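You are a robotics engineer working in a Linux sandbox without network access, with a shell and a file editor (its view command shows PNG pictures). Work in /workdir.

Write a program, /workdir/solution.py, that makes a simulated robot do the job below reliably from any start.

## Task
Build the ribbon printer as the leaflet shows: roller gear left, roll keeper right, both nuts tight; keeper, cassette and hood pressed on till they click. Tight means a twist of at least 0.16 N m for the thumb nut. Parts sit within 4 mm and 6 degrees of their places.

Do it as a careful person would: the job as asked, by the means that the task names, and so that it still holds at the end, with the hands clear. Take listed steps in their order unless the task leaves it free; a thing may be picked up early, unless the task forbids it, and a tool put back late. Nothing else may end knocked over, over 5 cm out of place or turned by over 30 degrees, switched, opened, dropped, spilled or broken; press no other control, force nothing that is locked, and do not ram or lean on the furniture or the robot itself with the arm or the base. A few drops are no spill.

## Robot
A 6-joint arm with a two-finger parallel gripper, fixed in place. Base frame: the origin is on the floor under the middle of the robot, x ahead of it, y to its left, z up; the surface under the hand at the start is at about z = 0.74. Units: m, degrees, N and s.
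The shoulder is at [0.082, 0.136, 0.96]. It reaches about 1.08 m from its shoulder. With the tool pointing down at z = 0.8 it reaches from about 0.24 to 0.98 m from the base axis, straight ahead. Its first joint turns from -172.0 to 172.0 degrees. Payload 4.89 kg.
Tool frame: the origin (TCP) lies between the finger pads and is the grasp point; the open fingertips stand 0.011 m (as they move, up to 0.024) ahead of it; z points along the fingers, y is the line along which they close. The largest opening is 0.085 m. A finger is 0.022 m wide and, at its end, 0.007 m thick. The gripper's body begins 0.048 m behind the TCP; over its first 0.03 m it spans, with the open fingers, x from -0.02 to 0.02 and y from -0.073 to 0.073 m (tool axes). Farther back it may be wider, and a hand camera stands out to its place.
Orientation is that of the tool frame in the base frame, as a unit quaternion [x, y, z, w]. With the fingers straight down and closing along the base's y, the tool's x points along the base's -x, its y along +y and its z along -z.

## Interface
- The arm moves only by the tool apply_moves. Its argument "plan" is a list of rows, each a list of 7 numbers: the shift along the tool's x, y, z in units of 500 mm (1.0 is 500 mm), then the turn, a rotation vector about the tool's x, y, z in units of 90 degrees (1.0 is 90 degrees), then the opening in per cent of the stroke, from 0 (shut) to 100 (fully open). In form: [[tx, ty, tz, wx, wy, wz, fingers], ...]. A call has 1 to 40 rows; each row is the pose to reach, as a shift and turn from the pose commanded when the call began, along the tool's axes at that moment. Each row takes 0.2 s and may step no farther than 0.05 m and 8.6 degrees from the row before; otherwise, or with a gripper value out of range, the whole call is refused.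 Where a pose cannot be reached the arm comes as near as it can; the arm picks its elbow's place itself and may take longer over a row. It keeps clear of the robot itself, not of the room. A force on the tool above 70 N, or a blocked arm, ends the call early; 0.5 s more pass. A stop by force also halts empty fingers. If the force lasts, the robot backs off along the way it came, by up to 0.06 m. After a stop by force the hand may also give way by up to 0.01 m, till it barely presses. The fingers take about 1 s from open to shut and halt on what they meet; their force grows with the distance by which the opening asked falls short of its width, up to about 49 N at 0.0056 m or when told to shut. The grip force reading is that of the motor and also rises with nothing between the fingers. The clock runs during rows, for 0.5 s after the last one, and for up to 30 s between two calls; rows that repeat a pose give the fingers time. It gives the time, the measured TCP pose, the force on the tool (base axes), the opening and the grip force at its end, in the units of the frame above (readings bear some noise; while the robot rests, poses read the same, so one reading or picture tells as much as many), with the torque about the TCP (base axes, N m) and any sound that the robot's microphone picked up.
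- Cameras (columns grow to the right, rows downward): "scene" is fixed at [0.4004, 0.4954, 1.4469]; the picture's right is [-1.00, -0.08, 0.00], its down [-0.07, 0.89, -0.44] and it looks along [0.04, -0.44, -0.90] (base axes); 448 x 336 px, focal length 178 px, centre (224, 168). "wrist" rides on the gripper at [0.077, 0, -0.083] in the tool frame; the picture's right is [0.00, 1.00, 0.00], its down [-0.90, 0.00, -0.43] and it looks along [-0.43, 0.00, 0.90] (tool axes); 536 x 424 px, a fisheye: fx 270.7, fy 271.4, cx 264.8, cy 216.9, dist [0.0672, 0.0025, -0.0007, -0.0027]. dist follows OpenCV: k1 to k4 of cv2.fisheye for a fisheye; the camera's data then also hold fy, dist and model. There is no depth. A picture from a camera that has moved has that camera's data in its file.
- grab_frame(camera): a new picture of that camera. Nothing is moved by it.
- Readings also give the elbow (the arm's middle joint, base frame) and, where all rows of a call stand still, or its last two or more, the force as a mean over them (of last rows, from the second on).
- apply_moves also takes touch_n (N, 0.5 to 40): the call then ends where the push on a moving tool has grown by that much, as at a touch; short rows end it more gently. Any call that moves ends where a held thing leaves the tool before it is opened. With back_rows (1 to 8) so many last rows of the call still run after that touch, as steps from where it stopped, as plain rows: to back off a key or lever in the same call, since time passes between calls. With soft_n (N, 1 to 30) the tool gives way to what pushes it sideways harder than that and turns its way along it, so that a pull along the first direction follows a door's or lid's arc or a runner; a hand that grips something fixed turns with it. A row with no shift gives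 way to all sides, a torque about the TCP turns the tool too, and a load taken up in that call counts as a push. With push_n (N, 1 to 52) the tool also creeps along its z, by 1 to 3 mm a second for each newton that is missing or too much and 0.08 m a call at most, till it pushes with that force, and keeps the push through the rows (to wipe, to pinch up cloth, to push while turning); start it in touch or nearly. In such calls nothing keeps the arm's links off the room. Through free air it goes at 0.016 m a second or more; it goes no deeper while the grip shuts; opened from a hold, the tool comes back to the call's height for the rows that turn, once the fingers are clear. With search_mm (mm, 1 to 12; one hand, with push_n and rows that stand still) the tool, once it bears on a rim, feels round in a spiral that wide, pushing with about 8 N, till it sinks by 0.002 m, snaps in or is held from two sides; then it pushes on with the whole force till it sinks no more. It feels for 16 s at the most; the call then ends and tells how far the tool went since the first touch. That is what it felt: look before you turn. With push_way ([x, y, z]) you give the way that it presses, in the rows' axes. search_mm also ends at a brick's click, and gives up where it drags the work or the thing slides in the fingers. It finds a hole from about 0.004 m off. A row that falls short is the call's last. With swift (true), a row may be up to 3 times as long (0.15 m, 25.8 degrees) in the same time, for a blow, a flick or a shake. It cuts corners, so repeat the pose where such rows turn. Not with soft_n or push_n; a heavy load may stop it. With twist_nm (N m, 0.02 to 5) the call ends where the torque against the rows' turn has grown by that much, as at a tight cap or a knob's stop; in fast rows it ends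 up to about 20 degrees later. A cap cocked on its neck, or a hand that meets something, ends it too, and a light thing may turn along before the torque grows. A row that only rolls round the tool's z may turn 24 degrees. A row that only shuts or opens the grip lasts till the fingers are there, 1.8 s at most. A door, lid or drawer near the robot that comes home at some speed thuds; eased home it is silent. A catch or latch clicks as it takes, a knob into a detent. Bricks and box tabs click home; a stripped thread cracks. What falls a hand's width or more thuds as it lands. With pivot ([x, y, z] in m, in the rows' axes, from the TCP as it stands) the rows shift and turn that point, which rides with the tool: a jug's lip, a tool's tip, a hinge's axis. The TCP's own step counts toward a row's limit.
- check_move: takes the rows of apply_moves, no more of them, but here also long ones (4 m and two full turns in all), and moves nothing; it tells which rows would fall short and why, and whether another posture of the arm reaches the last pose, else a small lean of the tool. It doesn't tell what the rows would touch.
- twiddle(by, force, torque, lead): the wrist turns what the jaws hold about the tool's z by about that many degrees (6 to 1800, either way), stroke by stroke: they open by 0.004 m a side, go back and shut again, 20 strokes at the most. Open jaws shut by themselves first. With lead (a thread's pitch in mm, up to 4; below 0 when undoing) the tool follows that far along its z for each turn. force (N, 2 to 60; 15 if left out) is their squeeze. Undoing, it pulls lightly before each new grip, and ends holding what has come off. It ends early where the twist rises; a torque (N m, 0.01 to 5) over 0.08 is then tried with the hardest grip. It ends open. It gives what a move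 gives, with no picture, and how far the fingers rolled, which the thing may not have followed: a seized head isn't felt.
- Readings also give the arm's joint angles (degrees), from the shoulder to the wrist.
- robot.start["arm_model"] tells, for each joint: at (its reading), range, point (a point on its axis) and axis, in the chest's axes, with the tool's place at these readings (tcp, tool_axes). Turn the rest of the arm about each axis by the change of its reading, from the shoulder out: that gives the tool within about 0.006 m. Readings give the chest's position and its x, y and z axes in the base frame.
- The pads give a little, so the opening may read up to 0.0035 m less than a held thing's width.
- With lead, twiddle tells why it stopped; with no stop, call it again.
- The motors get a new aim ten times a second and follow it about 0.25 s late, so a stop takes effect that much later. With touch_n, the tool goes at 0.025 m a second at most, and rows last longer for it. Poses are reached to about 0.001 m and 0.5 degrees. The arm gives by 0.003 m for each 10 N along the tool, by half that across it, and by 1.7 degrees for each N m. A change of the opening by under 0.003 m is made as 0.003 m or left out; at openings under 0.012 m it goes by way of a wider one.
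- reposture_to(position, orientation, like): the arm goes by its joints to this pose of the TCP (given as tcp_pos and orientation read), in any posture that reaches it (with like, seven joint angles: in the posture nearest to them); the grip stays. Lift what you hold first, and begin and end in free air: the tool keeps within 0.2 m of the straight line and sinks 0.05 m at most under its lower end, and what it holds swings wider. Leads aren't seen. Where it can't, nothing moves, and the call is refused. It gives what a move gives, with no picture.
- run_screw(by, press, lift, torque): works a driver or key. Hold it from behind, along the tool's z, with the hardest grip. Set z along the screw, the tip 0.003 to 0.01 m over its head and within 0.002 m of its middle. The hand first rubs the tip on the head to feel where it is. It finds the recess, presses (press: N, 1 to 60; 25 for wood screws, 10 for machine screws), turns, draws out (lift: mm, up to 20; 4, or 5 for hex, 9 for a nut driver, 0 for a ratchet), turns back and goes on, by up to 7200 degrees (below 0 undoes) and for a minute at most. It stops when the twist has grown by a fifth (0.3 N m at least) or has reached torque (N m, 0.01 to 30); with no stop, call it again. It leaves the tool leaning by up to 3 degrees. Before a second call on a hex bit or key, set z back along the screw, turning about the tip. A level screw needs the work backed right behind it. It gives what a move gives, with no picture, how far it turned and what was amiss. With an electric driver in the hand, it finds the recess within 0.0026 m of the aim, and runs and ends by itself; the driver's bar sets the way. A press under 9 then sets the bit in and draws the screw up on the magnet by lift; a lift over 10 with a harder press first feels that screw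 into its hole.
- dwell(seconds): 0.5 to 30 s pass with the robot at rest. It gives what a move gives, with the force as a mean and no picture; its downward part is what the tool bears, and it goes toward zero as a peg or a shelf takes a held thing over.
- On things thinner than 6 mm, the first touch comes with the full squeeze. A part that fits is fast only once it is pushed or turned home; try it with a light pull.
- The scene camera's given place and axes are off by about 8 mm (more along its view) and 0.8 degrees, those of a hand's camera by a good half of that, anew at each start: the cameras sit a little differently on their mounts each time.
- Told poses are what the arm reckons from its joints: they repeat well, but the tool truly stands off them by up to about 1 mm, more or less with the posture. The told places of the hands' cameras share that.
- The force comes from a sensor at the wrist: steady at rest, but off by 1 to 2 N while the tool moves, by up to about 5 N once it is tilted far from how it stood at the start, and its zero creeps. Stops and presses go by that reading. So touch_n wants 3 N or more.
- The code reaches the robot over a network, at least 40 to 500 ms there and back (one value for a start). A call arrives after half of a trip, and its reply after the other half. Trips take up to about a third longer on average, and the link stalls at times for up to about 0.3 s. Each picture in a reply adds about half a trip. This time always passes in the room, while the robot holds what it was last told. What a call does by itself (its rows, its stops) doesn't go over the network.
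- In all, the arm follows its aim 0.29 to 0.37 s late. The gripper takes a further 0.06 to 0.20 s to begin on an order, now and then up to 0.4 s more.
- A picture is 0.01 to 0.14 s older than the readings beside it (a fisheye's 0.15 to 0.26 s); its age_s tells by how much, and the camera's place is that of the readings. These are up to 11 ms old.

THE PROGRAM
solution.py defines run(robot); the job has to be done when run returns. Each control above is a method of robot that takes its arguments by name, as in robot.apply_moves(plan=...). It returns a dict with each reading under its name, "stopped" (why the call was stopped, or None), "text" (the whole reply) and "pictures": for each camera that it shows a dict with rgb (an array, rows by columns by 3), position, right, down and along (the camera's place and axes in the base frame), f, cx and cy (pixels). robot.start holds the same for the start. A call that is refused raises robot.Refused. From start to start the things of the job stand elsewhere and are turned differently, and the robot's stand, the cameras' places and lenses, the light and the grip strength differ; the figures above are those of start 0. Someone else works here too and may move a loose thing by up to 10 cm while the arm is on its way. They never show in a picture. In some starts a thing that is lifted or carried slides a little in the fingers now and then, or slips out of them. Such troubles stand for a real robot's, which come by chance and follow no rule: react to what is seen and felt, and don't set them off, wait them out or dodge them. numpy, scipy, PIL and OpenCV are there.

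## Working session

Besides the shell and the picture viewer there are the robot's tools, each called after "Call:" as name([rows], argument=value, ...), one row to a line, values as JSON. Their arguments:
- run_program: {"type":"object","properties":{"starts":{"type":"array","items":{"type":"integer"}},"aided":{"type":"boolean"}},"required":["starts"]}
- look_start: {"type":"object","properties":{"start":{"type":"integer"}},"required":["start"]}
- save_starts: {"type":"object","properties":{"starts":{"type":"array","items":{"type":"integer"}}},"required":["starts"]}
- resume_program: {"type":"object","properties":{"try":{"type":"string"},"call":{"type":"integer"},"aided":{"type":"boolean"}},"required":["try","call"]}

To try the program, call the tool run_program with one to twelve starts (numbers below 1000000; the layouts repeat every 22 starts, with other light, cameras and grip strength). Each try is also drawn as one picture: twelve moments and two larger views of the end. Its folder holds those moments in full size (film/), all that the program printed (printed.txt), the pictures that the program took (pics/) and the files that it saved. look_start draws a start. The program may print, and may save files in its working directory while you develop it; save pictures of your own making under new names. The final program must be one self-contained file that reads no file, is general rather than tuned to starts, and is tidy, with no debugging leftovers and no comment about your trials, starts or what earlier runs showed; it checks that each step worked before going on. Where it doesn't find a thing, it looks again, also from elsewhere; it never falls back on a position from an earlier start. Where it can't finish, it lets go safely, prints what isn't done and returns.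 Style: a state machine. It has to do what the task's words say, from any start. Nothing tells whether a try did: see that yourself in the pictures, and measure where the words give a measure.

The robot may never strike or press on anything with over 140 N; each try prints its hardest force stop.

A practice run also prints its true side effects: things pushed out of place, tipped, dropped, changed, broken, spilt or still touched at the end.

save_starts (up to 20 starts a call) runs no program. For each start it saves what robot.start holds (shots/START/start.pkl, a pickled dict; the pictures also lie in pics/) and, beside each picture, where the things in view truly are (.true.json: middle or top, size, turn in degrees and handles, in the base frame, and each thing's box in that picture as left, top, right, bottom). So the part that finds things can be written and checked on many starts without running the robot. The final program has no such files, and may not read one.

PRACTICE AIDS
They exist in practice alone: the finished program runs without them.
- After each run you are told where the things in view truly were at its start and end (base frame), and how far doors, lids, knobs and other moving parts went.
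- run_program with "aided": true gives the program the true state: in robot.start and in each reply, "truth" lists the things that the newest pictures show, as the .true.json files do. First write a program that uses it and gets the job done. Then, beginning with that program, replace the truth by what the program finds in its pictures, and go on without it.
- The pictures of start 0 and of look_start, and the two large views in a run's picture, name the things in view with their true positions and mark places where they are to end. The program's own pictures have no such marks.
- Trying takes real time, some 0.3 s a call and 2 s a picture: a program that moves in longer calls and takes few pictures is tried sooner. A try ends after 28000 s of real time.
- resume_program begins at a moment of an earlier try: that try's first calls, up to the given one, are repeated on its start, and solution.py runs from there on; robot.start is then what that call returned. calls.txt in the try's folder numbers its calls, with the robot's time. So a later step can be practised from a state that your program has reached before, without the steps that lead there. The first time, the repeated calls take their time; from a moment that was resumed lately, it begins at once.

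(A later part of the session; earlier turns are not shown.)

```bash
cd /workdir && cat dev/l_build.py
```

```text
# ---------------------------------------------------------------- the state machine

CLEARANCE, HOVER = 0.018, 0.007
NUT_GRIP, NUT_TWIST, NUT_TRAVEL = HOLDS["nut"][0].tool(0, 0), 0.24, 1440
MOST_MISHAPS, MOST_ATTEMPTS = 9, 20


class Builder(Watcher):
    """Each state is a method that does its step, checks it and returns the next state."""

    def __init__(self, robot):
        super().__init__(robot)
        self.todo = list(JOBS)
        self.views, self.doubtful = [], []
        self.move, self.final, self.width = None, False, 0.0
        self.stage, self.guide_stands = self.survey, False
        self.mishaps = self.attempts = self.jams = 0

    def run(self):
        state = self.survey
        while state is not None:
            try:
                state = state()
            except Exception as trouble:
                print(f"Mishap: {trouble}.")
                self.mishaps += getattr(trouble, "weight", 2)
                state = self.recover if self.mishaps <= MOST_MISHAPS and self.todo else self.give_up

    @property
    def job(self):
        return self.todo[0]

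    @property
    def seat(self):
        return self.scene.poses[self.job.base] @ self.job.seat

    @property
    def above_seat(self):
        return (self.arm.tool @ self.grasp)[2, 3] - self.seat[2, 3]

    def tool_for(self, goal, like):
        """The tool pose, near the one given, that puts the held part at the goal."""
        return nearest_alike(self.held, goal, like @ self.grasp) @ inverse(self.grasp)

    def upright_over(self, tool, opening):
        """Brings the hand, fingers straight down, to just over this pose; a round part may be met from any side."""
        name = self.job.part
        options = [tool @ pose(turn(UP, spin)) for spin in range(0, 360, 15 if is_round(name) else 180)]
        for option in sorted(options, key=lambda T: apart(T, self.arm.tool)[1]):
            if self.planner.price(name, option, opening, [0.03 * UP]) is not None:
                self.go(shifted(option, 0.03 * UP), opening)
                return option
        raise Trouble(f"there is no room for the hand over the {name}")

    def note_leaflet(self):
        leaflet = find_leaflet(self.views, self.scene.poses["body"][:3, 3], self.scene.blockers())
        if leaflet is not None:
            self.scene.put("leaflet", leaflet)

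    def note_rest(self):
        roller = self.scene.poses["roller"]
        if 0.015 < roller[2, 3] - self.scene.table < 0.024 and abs(roller[2, 2]) < 0.02:
            self.scene.put("rest", flat_pose(vec(*roller[:2, 3], self.scene.table), bearing(roller[:3, 2])))

    def let_go(self, way=0.035):
        arm = self.arm
        self.scene.put(self.held, arm.tool @ self.grasp)
        self.held = None
        arm.grip(self.move.opening if self.move.hold.use == "fetch" else self.move.hold.width + 0.008)
        if way:
            arm.line(backed(arm.tool, way), 0.012, hold=2)

    # Getting to know the table

    def survey(self):
        scene = self.scene
        self.views, scores = self.sweep(THINGS, (0.6, 0.75, 0.48)[self.mishaps % 3])
        if scores["body"] < LIKELY:
            raise Trouble("the printer body wasn't seen")
        self.doubtful = [name for name in THINGS if scores[name] < SURE and name != "body"]
        self.note_leaflet()
        scene.chart(self.views)
        return self.calibrate

    def calibrate(self):
        arm, scene = self.arm, self.scene
        middle = scene.middle("body")
        views = best_views(self.views, middle)[:2]
        choices = dict(self.planner.viewpoints(middle, FULL_OPENING, height=0.11))
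        for sides in ((45, 90, 135), (180,), (315, 270, 225)):
            for side in [side for side in sides if side in choices][:1]:
                self.go(choices[side], FULL_OPENING)
                views.append(arm.look())
                self.views.append(views[-1])
        body = calibrate(arm.lens, views, SHAPES["body"], scene.poses["body"])
        if self.fit("body", views, body)[1] < SURE:
            raise Trouble("the pictures of the printer body don't agree")
        scene.put("body", body)
        for name in [name for name in THINGS if name in scene.poses and name != "body"]:
            if not any(self.relocate(name, view, 0.03) for view in best_views(self.views, scene.middle(name))[:3]):
                self.doubtful.append(name)
        self.note_leaflet()
        scene.chart(self.views)
        self.stage = self.feel_table
        return self.feel_table

    def feel_table(self):
        arm, scene = self.arm, self.scene
        rise = self.touch_table() - scene.table
        scene.table += rise
        scene.poses = {name: shifted(T, rise * UP) for name, T in scene.poses.items()}
        arm.lens.correct(inverse(CAMERA_SEAT) @ shifted(arm.lens.seat, -rise * UP))
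        self.stage = self.take_stock
        return self.take_stock

    def take_stock(self):
        scene = self.scene
        for name in sorted({"spindle", *self.doubtful}, key=THINGS.index):
            if name not in scene.poses or not self.examine(name, scene.middle(name)):
                scene.remove(name)
                self.lose(name)
                self.search(name)
        self.note_rest()
        if np.linalg.norm((scene.middle("spindle") - scene.middle("block"))[:2]) < 0.004:
            scene.put("spindle", shifted(scene.poses["spindle"], UP * (self.seat - scene.poses["spindle"])[2, 3]))
            scene.bases["spindle"] = "block"
            self.todo.pop(0)
        self.stage, self.mishaps = self.plan, 0
        return self.plan

    # Fetching a part

    def plan(self):
        if not self.todo:
            return self.finish
        job, scene = self.job, self.scene
        self.attempts += 1
        if self.attempts > MOST_ATTEMPTS:
            return self.give_up
        was_lost = job.part in self.lost
        for name in (job.base, job.part):
            if name in self.lost:
                self.search(name)
        T = scene.poses[job.part]
        seat = nearest_alike(job.part, self.seat, T)
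        offset = (T - seat)[:3, 3]
        if was_lost and np.linalg.norm(offset[:2]) < 2.5 * MM and offset[2] < job.slack and apart(T, seat)[1] < 5:
            if kind_of(job.part) == "nut":
                return self.meet_nut
            return self.tick_off if job.push_fit is None else self.press_on
        self.move = (self.planner.next_move(job.part, T, self.seat, job.entry + CLEARANCE)
                     or self.planner.tug(job.part, T))
        if self.move is None:
            self.lose(job.part)
            raise Trouble(f"there is no room to take the {job.part}", weight=4)
        self.final = apart(self.move.goal, self.seat)[0] < 1 * MM
        return self.reach

    def reach(self):
        arm, scene, name = self.arm, self.scene, self.job.part
        before = scene.poses[name]
        self.go(backed(self.move.pick, APPROACH), self.move.opening)
        view = arm.look()
        self.glance(view, name)
        if not self.relocate(name, view):
            self.lose(name)
            raise Trouble(f"the {name} isn't where it was")
        if name == "roller":
            self.note_rest()
        now = nearest_alike(name, scene.poses[name], before)
        scene.put(name, now)
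        self.move = self.move._replace(pick=now @ inverse(before) @ self.move.pick)
        distance, angle = apart(before, now)
        if distance > 0.005 or angle > 6 or scene.room(self.move.pick, self.move.opening, (name,)) < 0:
            return self.plan
        return self.tug if self.move.hold.use == "tug" else self.take

    def tug(self):
        """Draws a hemmed-in part into the open by whatever the fingers can get at, and has it looked for there."""
        arm, scene, name, move = self.arm, self.scene, self.job.part, self.move
        arm.line(backed(move.pick, 0.035), hold=1)
        if arm.line(move.pick, 0.005, hold=2, touch_n=6):
            arm.grip(0)
            grasp, way = inverse(arm.tool) @ scene.poses[name], (move.place - move.pick)[:3, 3]
            lifted = arm.shift(way * UP, 0.005, touch_n=15)
            arm.shift(way * (1, 1, 0) if lifted else 0.03 * unit(way * (1, 1, 0)), 0.005, touch_n=15)
            arm.shift((scene.table - arm.tool[2, 3]) * UP, 0.003, touch_n=4)
            scene.put(name, arm.tool @ grasp)
            arm.grip(move.opening)
        arm.line(backed(arm.tool, APPROACH), 0.012, hold=2)
        self.lose(name)
        return self.plan

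    def take(self):
        arm, name, hold = self.arm, self.job.part, self.move.hold
        askew = hold.use == "fetch"
        arm.line(backed(self.move.pick, 0.035), hold=1)
        met = not arm.line(self.move.pick, 0.005, hold=2, touch_n=6)
        if not met:
            arm.grip(hold.width - (0.018 if askew else 0.008))
        if met or not (arm.opening > hold.width - 0.014 if askew else -0.005 < arm.opening - hold.width < 0.003):
            self.lose(name)
            raise Trouble(f"the fingers didn't close squarely on the {name}")
        view = arm.look()
        if askew:
            self.note_squaring(name, view)
        else:
            self.relocate(name, view, 0)
        self.note_grasp(name, view)
        self.width, self.jams, self.guide_stands = arm.opening, 0, False
        if not arm.shift(UP * (0.034 if name == "reel" else 0.015), 0.008, hold=2):
            raise Trouble(f"the {name} didn't come up")
        self.gauge_grasp(arm.look())
        return self.carry

    def carry(self):
        goal, rise = (self.seat, self.job.entry + CLEARANCE) if self.final else (self.move.goal, CLEARANCE)
        self.go(self.tool_for(shifted(goal, rise * UP), self.move.place))
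        return self.align if self.final else self.set_down

    def set_down(self):
        arm, name, goal = self.arm, self.held, self.move.goal
        self.gauge_grasp(arm.look())
        tool = self.tool_for(goal, arm.tool)
        arm.line(shifted(tool, HOVER * UP))
        arm.line(shifted(tool, -0.02 * UP), 0.003, touch_n=4)
        self.let_go()
        T = self.scene.poses[name]
        if T[2, 2] < 0.99 or abs(T[2, 3] - self.scene.table) > 3 * MM:
            self.lose(name)
        return self.plan

    def put_aside(self):
        """Chooses a bare spot at which the held part can be put down as it sits in the fingers now."""
        tool = self.planner.way_down(self.held, self.arm.tool, self.grasp, self.arm.opening + 0.008)
        if tool is None:
            raise Trouble(f"there is no place to put the {self.held} down")
        self.move, self.final = self.move._replace(place=tool, goal=tool @ self.grasp), False
        return self.carry

    # Fitting it

    def align(self):
        arm, job = self.arm, self.job
        for looked in range(4):
            view = arm.look()
            if not self.gauge_grasp(view, settled=looked > 0):
                raise Trouble(f"the {job.part} doesn't show well in the fingers")
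            if not self.relocate(job.guide, view) and not self.guide_stands:
                return self.find_guide
            if self.scene.room(self.tool_for(self.seat, arm.tool), arm.opening + 0.004) < -0.5 * MM:
                return self.put_aside
            goal = self.tool_for(shifted(self.seat, (job.entry + HOVER) * UP), arm.tool)
            aside, (distance, angle) = np.linalg.norm((goal - arm.tool)[:2, 3]), apart(goal, arm.tool)
            if aside < 0.6 * MM and distance < 2 * MM and angle < 0.5:
                break
            if aside > 0.008:
                return self.carry
            arm.line(goal, 0.01, hold=3)
        return self.insert

    def find_guide(self):
        """Looks from above for what the part goes on, when that doesn't show past the part in the fingers."""
        guide, before = self.job.guide, self.seat
        if not self.relocate(guide, self.look_at(self.seat[:3, 3], 0, 0.16)):
            self.lose(guide)
            self.search(guide)
        self.guide_stands = apart(before, self.seat)[0] < 3 * MM
        return self.carry

    def insert(self):
        arm, job = self.arm, self.job
        arm.heard.clear()
        above, below = (self.tool_for(shifted(self.seat, rise * UP), arm.tool) for rise in (job.entry + HOVER, -2 * MM))
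        arm.follow([above] + straight(above, below, 0.003), touch_n=5)
        for _ in range(2):
            if self.above_seat > job.slack and arm.opening > self.width - 0.003:
                arm.follow([arm.tool] * 4, push_n=10, search_mm=3, push_way=arm.downward)
                arm.shift(-(self.above_seat + 2 * MM) * UP, 0.003, touch_n=5)
        if self.above_seat > job.slack or arm.opening < self.width - 0.003:
            self.jams += 1
            raise Trouble(f"the {job.part} didn't go in")
        if job.push_fit is not None:
            return self.press
        return self.regrip_nut if kind_of(job.part) == "nut" else self.release

    def regrip_nut(self):
        """Lets the nut go on its stud and stands the hand upright over it."""
        arm, on_stud = self.arm, shifted(self.seat, self.above_seat * UP)
        self.let_go(0)
        self.scene.put(self.job.part, on_stud)
        arm.line(pose(tool_axes(-UP, arm.tool[:3, 1]), (on_stud @ NUT_GRIP)[:3, 3]), 0.005, hold=2)
        return self.tighten

    def meet_nut(self):
        """Brings the fingers round a nut that sits on its stud already."""
        on_stud = shifted(self.seat, (self.scene.poses[self.job.part] - self.seat)[2, 3] * UP)
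        if not self.arm.line(self.upright_over(on_stud @ NUT_GRIP, 0.033), 0.005, hold=2, touch_n=6):
            raise Trouble(f"the fingers met something over {self.job.part}")
        return self.tighten

    def tighten(self):
        """Runs the nut down till its twist rises; one that binds early is eased back and run down once more."""
        arm, turned, eased = self.arm, 0, False
        for _ in range(8):
            turned += arm.screw(1080, force=15, torque=NUT_TWIST)
            if "rose to the torque" not in (arm.stopped or ""):
                continue
            if turned > NUT_TRAVEL or eased:
                arm.line(backed(arm.tool, 0.035), 0.012, hold=2)
                return self.verify
            arm.screw(-360, force=30)
            eased = True
        self.lose(self.job.part)
        raise Trouble(f"{self.job.part} didn't come tight", weight=3)

    def press(self):
        self.arm.push_home(48)
        if not self.arm.clicked and self.above_seat > 3 * MM:
            self.jams += 1
            raise Trouble(f"the {self.job.part} didn't go home")
        return self.release

    def release(self):
        self.let_go()
        return self.verify if self.job.push_fit is None or self.arm.clicked else self.press_on

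    def press_on(self):
        """Presses a push fit with the fingertips, when the grip alone didn't bring it home."""
        arm, (opening, height) = self.arm, self.job.push_fit
        tool = self.upright_over(self.seat @ pose(tool_down(180), UP * (height + fingertip(opening))), opening)
        arm.line(shifted(tool, -0.003 * UP), 0.003, touch_n=6)
        arm.push_home(52)
        arm.shift(0.035 * UP, hold=2)
        if not arm.clicked:
            raise Trouble(f"the {self.job.part} didn't click")
        return self.verify

    def verify(self):
        """Sees that the part is in its seat. A click or the nut's twist outweighs a poor picture."""
        job, scene = self.job, self.scene
        for skip in (None, 0, 3):
            view = self.arm.look() if skip is None else self.look_at(self.seat[:3, 3], skip)
            self.relocate(job.base, view, 0)
            seat = nearest_alike(job.part, self.seat, scene.poses[job.part])
            T, score = self.fit(job.part, [view], seat, (1.5, 1.5, 1.5, 1, 1, 1))
            if score > 0.8 * LIKELY and apart(T, seat)[0] < 3.5 * MM:
                scene.put(job.part, T)
                return self.tick_off
        if job.push_fit is not None or kind_of(job.part) == "nut":
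            return self.tick_off
        self.lose(job.part)
        raise Trouble(f"the {job.part} isn't in its seat")

    def tick_off(self):
        job, scene = self.job, self.scene
        seat = nearest_alike(job.part, self.seat, scene.poses[job.part])
        play = (scene.poses[job.part] - seat)[:3, 3] * (1, 1, 0) * (job.base != "body")
        scene.put(job.part, shifted(seat, play))
        scene.bases[job.part] = job.base
        if job.part == "keeper":
            scene.put("reel", scene.poses["spindle"])
            for name in ("spindle", "roll", "keeper"):
                scene.remove(name)
            scene.bases["reel"] = "block"
        self.todo.pop(0)
        self.mishaps = self.attempts = 0
        return self.plan

    # Mishaps and the end

    def recover(self):
        """Frees the hand, sees whether it still holds its part, and takes the step up again."""
        arm = self.arm
        if self.held is not None:
            arm.dwell()
            if arm.opening < self.width - 0.004:
                self.lost[self.held] = apply(arm.tool @ self.grasp, shape_of(self.held).centre)
                self.held = None
        if self.held is None:
            if self.move is not None and arm.opening < self.move.opening - 0.004:
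                arm.grip(min(self.move.opening, arm.opening + 0.01))
            if arm.tool[2, 3] < self.scene.table + 0.16:
                arm.line(backed(arm.tool, 0.04), 0.012, hold=2)
            return self.stage
        rise = self.job.entry + HOVER - self.above_seat
        if np.linalg.norm((arm.tool @ self.grasp - self.seat)[:2, 3]) < 0.02 and rise > 0:
            arm.shift(rise * UP, 0.006, hold=2)
        self.gauge_grasp(arm.look())
        self.guide_stands = False
        return self.put_aside if self.jams >= 2 or self.mishaps % 3 == 0 else self.carry

    def give_up(self):
        arm = self.arm
        try:
            if self.held is not None:
                self.put_aside()
                self.carry()
                self.set_down()
        except Trouble:
            if self.held is not None:
                arm.shift(-0.3 * UP, 0.005, touch_n=5)
                self.let_go()
        arm.shift(0.05 * UP)
        print("Not done:", ", ".join(f"{job.part} on {job.base}" for job in self.todo) or "the last look")
        return None

    def finish(self):
        """Takes the hand clear and looks over the parts that show from above."""
        scene, view = self.scene, self.look_at(self.scene.middle("body"), height=0.16)
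        self.relocate("body", view, 0)
        print("The printer is built.")
        for name in ("head", "cassette", "hood"):
            if self.fit(name, [view], scene.poses[name])[1] < FAINT:
                print(f"The last picture doesn't show the {name} well.")
        return None


def run(robot):
    Builder(robot).run()
```

```bash
cd /workdir && cat dev/a_head.py dev/c_solid.py dev/d_parts.py
```

```text
"""Builds the ribbon printer of the leaflet, guided by the hand camera and by touch.

The parts are found by matching their shapes and paints in the hand camera's pictures. Builder is the state machine:

    survey > calibrate > feel_table > take_stock > plan
    plan > reach > take > carry > align > insert > (press | regrip_nut > tighten) > verify > tick_off > plan
    plan > finish, once no step of the leaflet is left

A part that can't be fitted in one grasp is put down on the way (set_down), a hemmed-in one is drawn out first (tug).
A check that fails leads to recover, which takes the step up again, and too many of them lead to give_up.
"""
import collections
import functools
import itertools
import math

import cv2
import numpy as np
from scipy import ndimage
from scipy.spatial.transform import Rotation

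MM = 1e-3
UP = np.array([0.0, 0.0, 1.0])


# ---------------------------------------------------------------- geometry

def vec(*values):
    return np.array(values, float)


def unit(v):
    v = np.asarray(v, float)
    return v / (np.linalg.norm(v) + 1e-12)


def heading(degrees):
    return vec(math.cos(math.radians(degrees)), math.sin(math.radians(degrees)), 0)


def bearing(v):
    return math.degrees(math.atan2(v[1], v[0]))


def wrap(degrees, period=360.0):
    return (degrees + period / 2) % period - period / 2


def angle_between(a, b):
    return math.degrees(math.acos(np.clip(unit(a) @ unit(b), -1, 1)))


def rotation(rotvec):
    return cv2.Rodrigues(np.asarray(rotvec, float))[0]


def turn(axis, degrees):
    return rotation(unit(axis) * math.radians(degrees))


def rotvec_of(R):
    return Rotation.from_matrix(R).as_rotvec()


def pose(R=None, p=(0, 0, 0)):
    T = np.eye(4)
    if R is not None:
        T[:3, :3] = R
    T[:3, 3] = p
    return T


def inverse(T):
    return pose(T[:3, :3].T, -T[:3, :3].T @ T[:3, 3])


def apply(T, points):
    return np.asarray(points, float) @ T[:3, :3].T + T[:3, 3]


def shifted(T, offset):
    return pose(T[:3, :3], T[:3, 3] + offset)


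def flat_pose(p, yaw):
    return pose(turn(UP, yaw), p)


def plan_grid(middle, radius, cell):
    steps = np.arange(-radius, radius + cell / 2, cell)
    return np.dstack([*np.meshgrid(steps, steps, indexing="ij"), np.zeros((len(steps),) * 2)]) + middle


def tool_axes(along, closing):
    """Tool orientation from the way the fingers point and the line on which they close."""
    z = unit(along)
    y = unit(closing - z * (z @ closing))
    return np.column_stack([np.cross(y, z), y, z])


def tool_down(camera_side):
    """Fingers straight down, with the hand camera standing out toward this bearing."""
    return tool_axes(-UP, heading(camera_side - 90))


# ---------------------------------------------------------------- shapes

class Solid:
    """A part made of boxes and of rods along its z axis. Sizes are given in millimetres."""

    def __init__(self, *pieces):
        self.pieces = list(pieces)
        self.paints = np.array([p[0] for p in pieces] + ["none"])
        self.round = np.array([p[1] for p in pieces])
        self.middle = np.array([p[2] for p in pieces]) * MM
        self.half = np.array([p[3] for p in pieces]) * MM
        self.low = (self.middle - self.half).min(axis=0)
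        self.high = (self.middle + self.half).max(axis=0)
        self.centre = (self.low + self.high) / 2
        self.corners = np.array(list(itertools.product(*zip(self.low, self.high))))
        self.radius = np.linalg.norm(self.high - self.centre)

    def distance(self, points):
        """Signed distance of points (in the part's frame) from the part."""
        d = np.abs(points[:, None, :] - self.middle)
        gap = d - self.half
        gap[:, self.round, 0] = np.hypot(d[:, self.round, 0], d[:, self.round, 1]) - self.half[self.round, 0]
        gap[:, self.round, 1] = -1.0
        return (np.linalg.norm(np.maximum(gap, 0), axis=2) + np.minimum(gap.max(axis=2), 0)).min(axis=1)

    def cast(self, eye, rays):
        """For each ray from the eye: how far it runs, the piece it meets (-1 for none) and the face."""
        o = (eye - self.middle)[None]
        d = np.where(np.abs(rays) < 1e-9, 1e-9, rays)[:, None, :]
        a, b = (-self.half - o) / d, (self.half - o) / d
        near, far = np.minimum(a, b), np.maximum(a, b)
        if self.round.any():
            o2, d2 = o[:, self.round, :2], d[:, :, :2]
            qa, qb = (d2 ** 2).sum(2), (o2 * d2).sum(2)
            root = qb ** 2 - qa * ((o2 ** 2).sum(2) - self.half[self.round, 0] ** 2)
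            width = np.where(root > 0, np.sqrt(np.abs(root)), -1.0)
            near[:, self.round, :2] = ((-qb - width) / qa)[..., None]
            far[:, self.round, :2] = ((-qb + width) / qa)[..., None]
        enter = near.max(axis=2)
        enter[(enter > far.min(axis=2)) | (enter < 0)] = np.inf
        piece, rows = enter.argmin(axis=1), np.arange(len(rays))
        length = enter[rows, piece]
        return length, np.where(np.isfinite(length), piece, -1), near[rows, piece].argmax(axis=1)

    def outline(self, eye, step):
        """Points, with their tangents, on all the edges that could show from the eye."""
        points, tangents = [], []

        def line(a, b):
            length = np.linalg.norm(b - a)
            n = int(length / step)
            if n >= 2:
                points.append(a + (b - a) * ((np.arange(n - 1) + 1.0) / n)[:, None])
                tangents.append(np.tile((b - a) / length, (n - 1, 1)))

        for is_round, middle, half in zip(self.round, self.middle, self.half):
            e = eye - middle
            ends = [np.sign(e[2])] if half[2] < 0.2 * MM else [-1, 1]
            if is_round:
                n = max(10, int(2 * math.pi * half[0] / step))
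                angle = (np.arange(n) + 0.5) * 2 * math.pi / n
                out = np.column_stack([np.cos(angle), np.sin(angle), np.zeros(n)])
                for end in ends:
                    shown = (out @ e > half[0]) | (end * e[2] > half[2])
                    points.append(middle + out[shown] * half[0] + UP * end * half[2])
                    tangents.append(np.cross(UP, out[shown]))
                if math.hypot(e[0], e[1]) > half[0]:
                    spread = math.degrees(math.acos(half[0] / math.hypot(e[0], e[1])))
                    for side in (-spread, spread):
                        foot = middle + heading(bearing(e) + side) * half[0]
                        line(foot - UP * half[2], foot + UP * half[2])
                continue
            for i, j, k in ((0, 1, 2), (1, 0, 2), (2, 0, 1)):
                for sj, sk in itertools.product((-1, 1), ends if k == 2 else (-1, 1)):
                    if sj * e[j] > half[j] or sk * e[k] > half[k]:
                        a = np.zeros(3)
                        a[i], a[j], a[k] = -1, sj, sk
                        b = a.copy()
                        b[i] = 1
                        line(middle + a * half, middle + b * half)
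        return np.vstack(points), np.vstack(tangents)

    def edges(self, eye, step):
        """The edges that do show: points, tangents and the paint on their left and right."""
        points, tangents = self.outline(eye, step)
        sight = points - eye
        across = np.cross(sight, tangents)
        size = np.linalg.norm(across, axis=1, keepdims=True)
        across *= 0.15 * MM / (size + 1e-12)
        (l1, p1, f1), (l2, p2, f2) = self.cast(eye, sight + across), self.cast(eye, sight - across)
        depth = np.linalg.norm(sight, axis=1)
        l1, l2 = np.minimum(l1, 9.0), np.minimum(l2, 9.0)
        seen = ((np.maximum(l1, l2) - 1) * depth > -2 * MM) & ((np.minimum(l1, l2) - 1) * depth > -8 * MM)
        differs = (self.paints[p1] != self.paints[p2]) | (f1 != f2) | (np.abs(l1 - l2) * depth > 3 * MM)
        painted = (self.paints[p1] != "none") | (self.paints[p2] != "none")
        keep = seen & differs & painted & (size[:, 0] > 0.25 * depth)
        return points[keep], tangents[keep], self.paints[p1[keep]], self.paints[p2[keep]]

    def probes(self, eye, count):
        """Points spread over the part as seen from the eye and over a fringe round it, with their paints."""
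        ahead = unit(self.centre - eye)
        longest = np.eye(3)[np.argsort(self.high - self.low)[::-1]]
        across = next(unit(np.cross(ahead, axis)) for axis in longest if abs(axis @ ahead) < 0.8)
        axes = np.array([across, np.cross(ahead, across)])
        sight = self.corners - eye
        flat = sight @ axes.T / np.maximum(sight @ ahead, 0.02)[:, None]
        middle, half = (flat.max(axis=0) + flat.min(axis=0)) / 2, np.ptp(flat, axis=0) / 2
        step = 2 * math.sqrt(half.prod()) / count
        grid = np.stack(np.meshgrid(*[np.arange(-h - 3 * step, h + 3 * step, step) for h in half]), axis=-1)
        rays = ahead + (middle + grid.reshape(-1, 2)) @ axes
        length, piece, _ = self.cast(eye, rays)
        gap, nearest = ndimage.distance_transform_edt((piece < 0).reshape(grid.shape[:2]), return_indices=True)
        length = length.reshape(gap.shape)[tuple(nearest)].ravel()
        keep = (gap.ravel() < 3.1) & np.isfinite(length)
        return eye + rays[keep] * length[keep, None], self.paints[piece[keep]]

    def skin(self, step):
        """Points spread over the faces of all pieces."""
        points = []
        for is_round, middle, half in zip(self.round, self.middle, self.half):
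            spans = [np.linspace(-1, 1, 2 + int(2 * h / step)) for h in half]
            grid = np.array(list(itertools.product(*spans)))
            grid = grid[np.abs(grid).max(axis=1) > 0.999]
            if is_round:
                reach = np.abs(grid[:, :2]).max(axis=1) / np.maximum(np.hypot(grid[:, 0], grid[:, 1]), 1e-9)
                grid[:, :2] *= reach[:, None]
            points.append(middle + grid * half)
        points = np.vstack(points)
        return points[self.distance(points) > -1 * MM]


def box(paint, x, y, z):
    spans = np.sort([x, y, z], axis=1)
    return paint, False, spans.mean(axis=1), (spans[:, 1] - spans[:, 0]) / 2


def rod(paint, radius, z, x=0.0, y=0.0):
    return paint, True, vec(x, y, (z[0] + z[1]) / 2), vec(radius, radius, abs(z[1] - z[0]) / 2)


def spot(paint, radius, z, x=0.0, y=0.0, proud=0.05):
    return rod(paint, radius, (z - abs(proud), z + abs(proud)), x, y)


# ---------------------------------------------------------------- the kit

def body_pieces():
    pieces = [box("shell", (-60, 60), (-105, 105), (2, 8)),
              box("shell", (-60, 60), (99, 105), (2, 45)),
              box("shell", (-60, 60), (-105, -99), (2, 33.7))]
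    for s in (-1, 1):
        x = (42 * s, 54 * s)
        pieces += [box("shell", (54 * s, 60 * s), (-105, 105), (2, 45)),
                   box("dark", x, (-98.7, -72.5), (8, 45)), box("dark", x, (-72.5, -65.2), (8, 28.2)),
                   box("dark", x, (-65.2, -56), (8, 45)),
                   box("dark", x, (32.3, 42.5), (8, 57.8)), box("dark", x, (42.5, 53.9), (8, 39)),
                   box("dark", x, (53.9, 64.1), (8, 57.8)),
                   rod("steel", 2.8, (45, 67.5), STUD[0] * s, STUD[1]),
                   rod("dark", 2.8, (8, 50), 53.55 * s, 2.65), rod("dark", 2.8, (8, 50), 53.55 * s, 98.75),
                   box("dark", (28.6 * s, 33 * s), (-45.8, -5.8), (8, 15)),
                   box("dark", (-33, 33), (-25.8 + 16.8 * s, -25.8 + 20 * s), (8, 15))]
    return pieces


STUD = (46.9, -88.0)
SHAPES = {
    "body": Solid(*body_pieces()),
    "roller": Solid(rod("red", 8.9, (-30, 33.5)), rod("white", 10, (-39.3, -33.2)), rod("steel", 3, (-52, 52))),
    "rest": Solid(box("wood", (-54, 54), (-20, 20), (0, 4)),
                  box("wood", (-53, -44), (-12, 12), (4, 22)), box("wood", (44, 53), (-12, 12), (4, 22))),
    "head": Solid(box("steel", (-56, 56), (-17.85, 17.85), (0, 11)), box("green", (-30, 30), (6, 16), (10.95, 11.05)),
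                  *[spot("hole", 3.2, z, x, -7.8) for x in (-47, 47) for z in (0, 11)]),
    "nut": Solid(rod("brass", 11.5, (4, 15)), rod("brass", 7, (0, 4)), spot("hole", 2.8, 15), spot("hole", 2.8, 0)),
    "cassette": Solid(box("blue", (-27.5, 27.5), (-15.75, 15.75), (0, 32)),
                      *[spot("hub", 8, 32, x) for x in (-14, 14)],
                      *[spot("white", 2.9, 32, x, proud=0.1) for x in (-14, 14)]),
    "block": Solid(box("wood", (-45, 45), (-45, 45), (0, 28)), spot("hole", 5.75, 28)),
    "spindle": Solid(rod("dark", 4.9, (0, 24)), rod("dark", 29, (24, 27)), rod("dark", 12, (27, 75)),
                     rod("dark", 4.9, (75, 104))),
    "roll": Solid(rod("paper", 27, (0, 49.6)), spot("hole", 12.7, 49.6), spot("hole", 12.7, 0)),
    "keeper": Solid(rod("teal", 29, (0, 3)), rod("teal", 11, (3, 14)), spot("hole", 5.25, 14), spot("hole", 5.25, 0)),
    "reel": Solid(rod("dark", 4.9, (0, 104)), rod("dark", 29, (24, 27)), rod("paper", 27, (27, 76.6)),
                  rod("teal", 29, (77, 80)), rod("teal", 11, (80, 91))),
    "hood": Solid(box("none", (-60, 60), (-54.5, 54.5), (0, 34.8)),
                  box("glass", (-59.4, 59.4), (-53.9, 53.9), (34.8, 35)),
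                  box("dark", (-22, 22), (-6.9, 6.9), (35, 49))),
    "leaflet": Solid(box("white", (-210, 210), (0, 328), (-0.1, 0))),
}
HALF_TURN_ALIKE = ("cassette", "hood")


def kind_of(name):
    return name.split()[0]


def shape_of(name):
    return SHAPES[kind_of(name)]


def is_round(name):
    return shape_of(name).round.all()


def fingertip(opening):
    """How far the fingertips stand ahead of the TCP at this opening."""
    return float(np.interp(opening / MM, (0, 12, 25, 40, 60, 85), (24.1, 24.4, 24.2, 22.7, 18.9, 11.2))) * MM


@functools.lru_cache(maxsize=None)
def hand_shape(opening_mm):
    """The gripper with its camera, in the tool frame."""
    h, t = opening_mm / 2, fingertip(opening_mm * MM) / MM
    pieces = [box("hand", (-20, 20), (-30, 30), (-100, -48)), rod("hand", 37.5, (-205, -95)),
              box("hand", (-55, -35), (-15, 15), (-122, -80)), box("camera", (68, 100), (-13, 13), (-112, -82))]
    for s in (-1, 1):
        pieces += [box("pad", (-11, 11), (s * h, s * (h + 7.5)), (t - 37.5, t)),
                   box("hand", (-8, 8), (s * (h + 7), s * (h + 13)), (t - 38, t - 8)),
                   box("hand", (-14, 14), (s * h, s * (h + 30)), (t - 55, t - 38)),
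                   box("hand", (-20, 20), (s * h, s * min(73, h + 45)), (t - 75, t - 50)),
                   box("hand", (-20, 20), (s * 20, s * 68), (-95, t - 70))]
    return Solid(*pieces)
```

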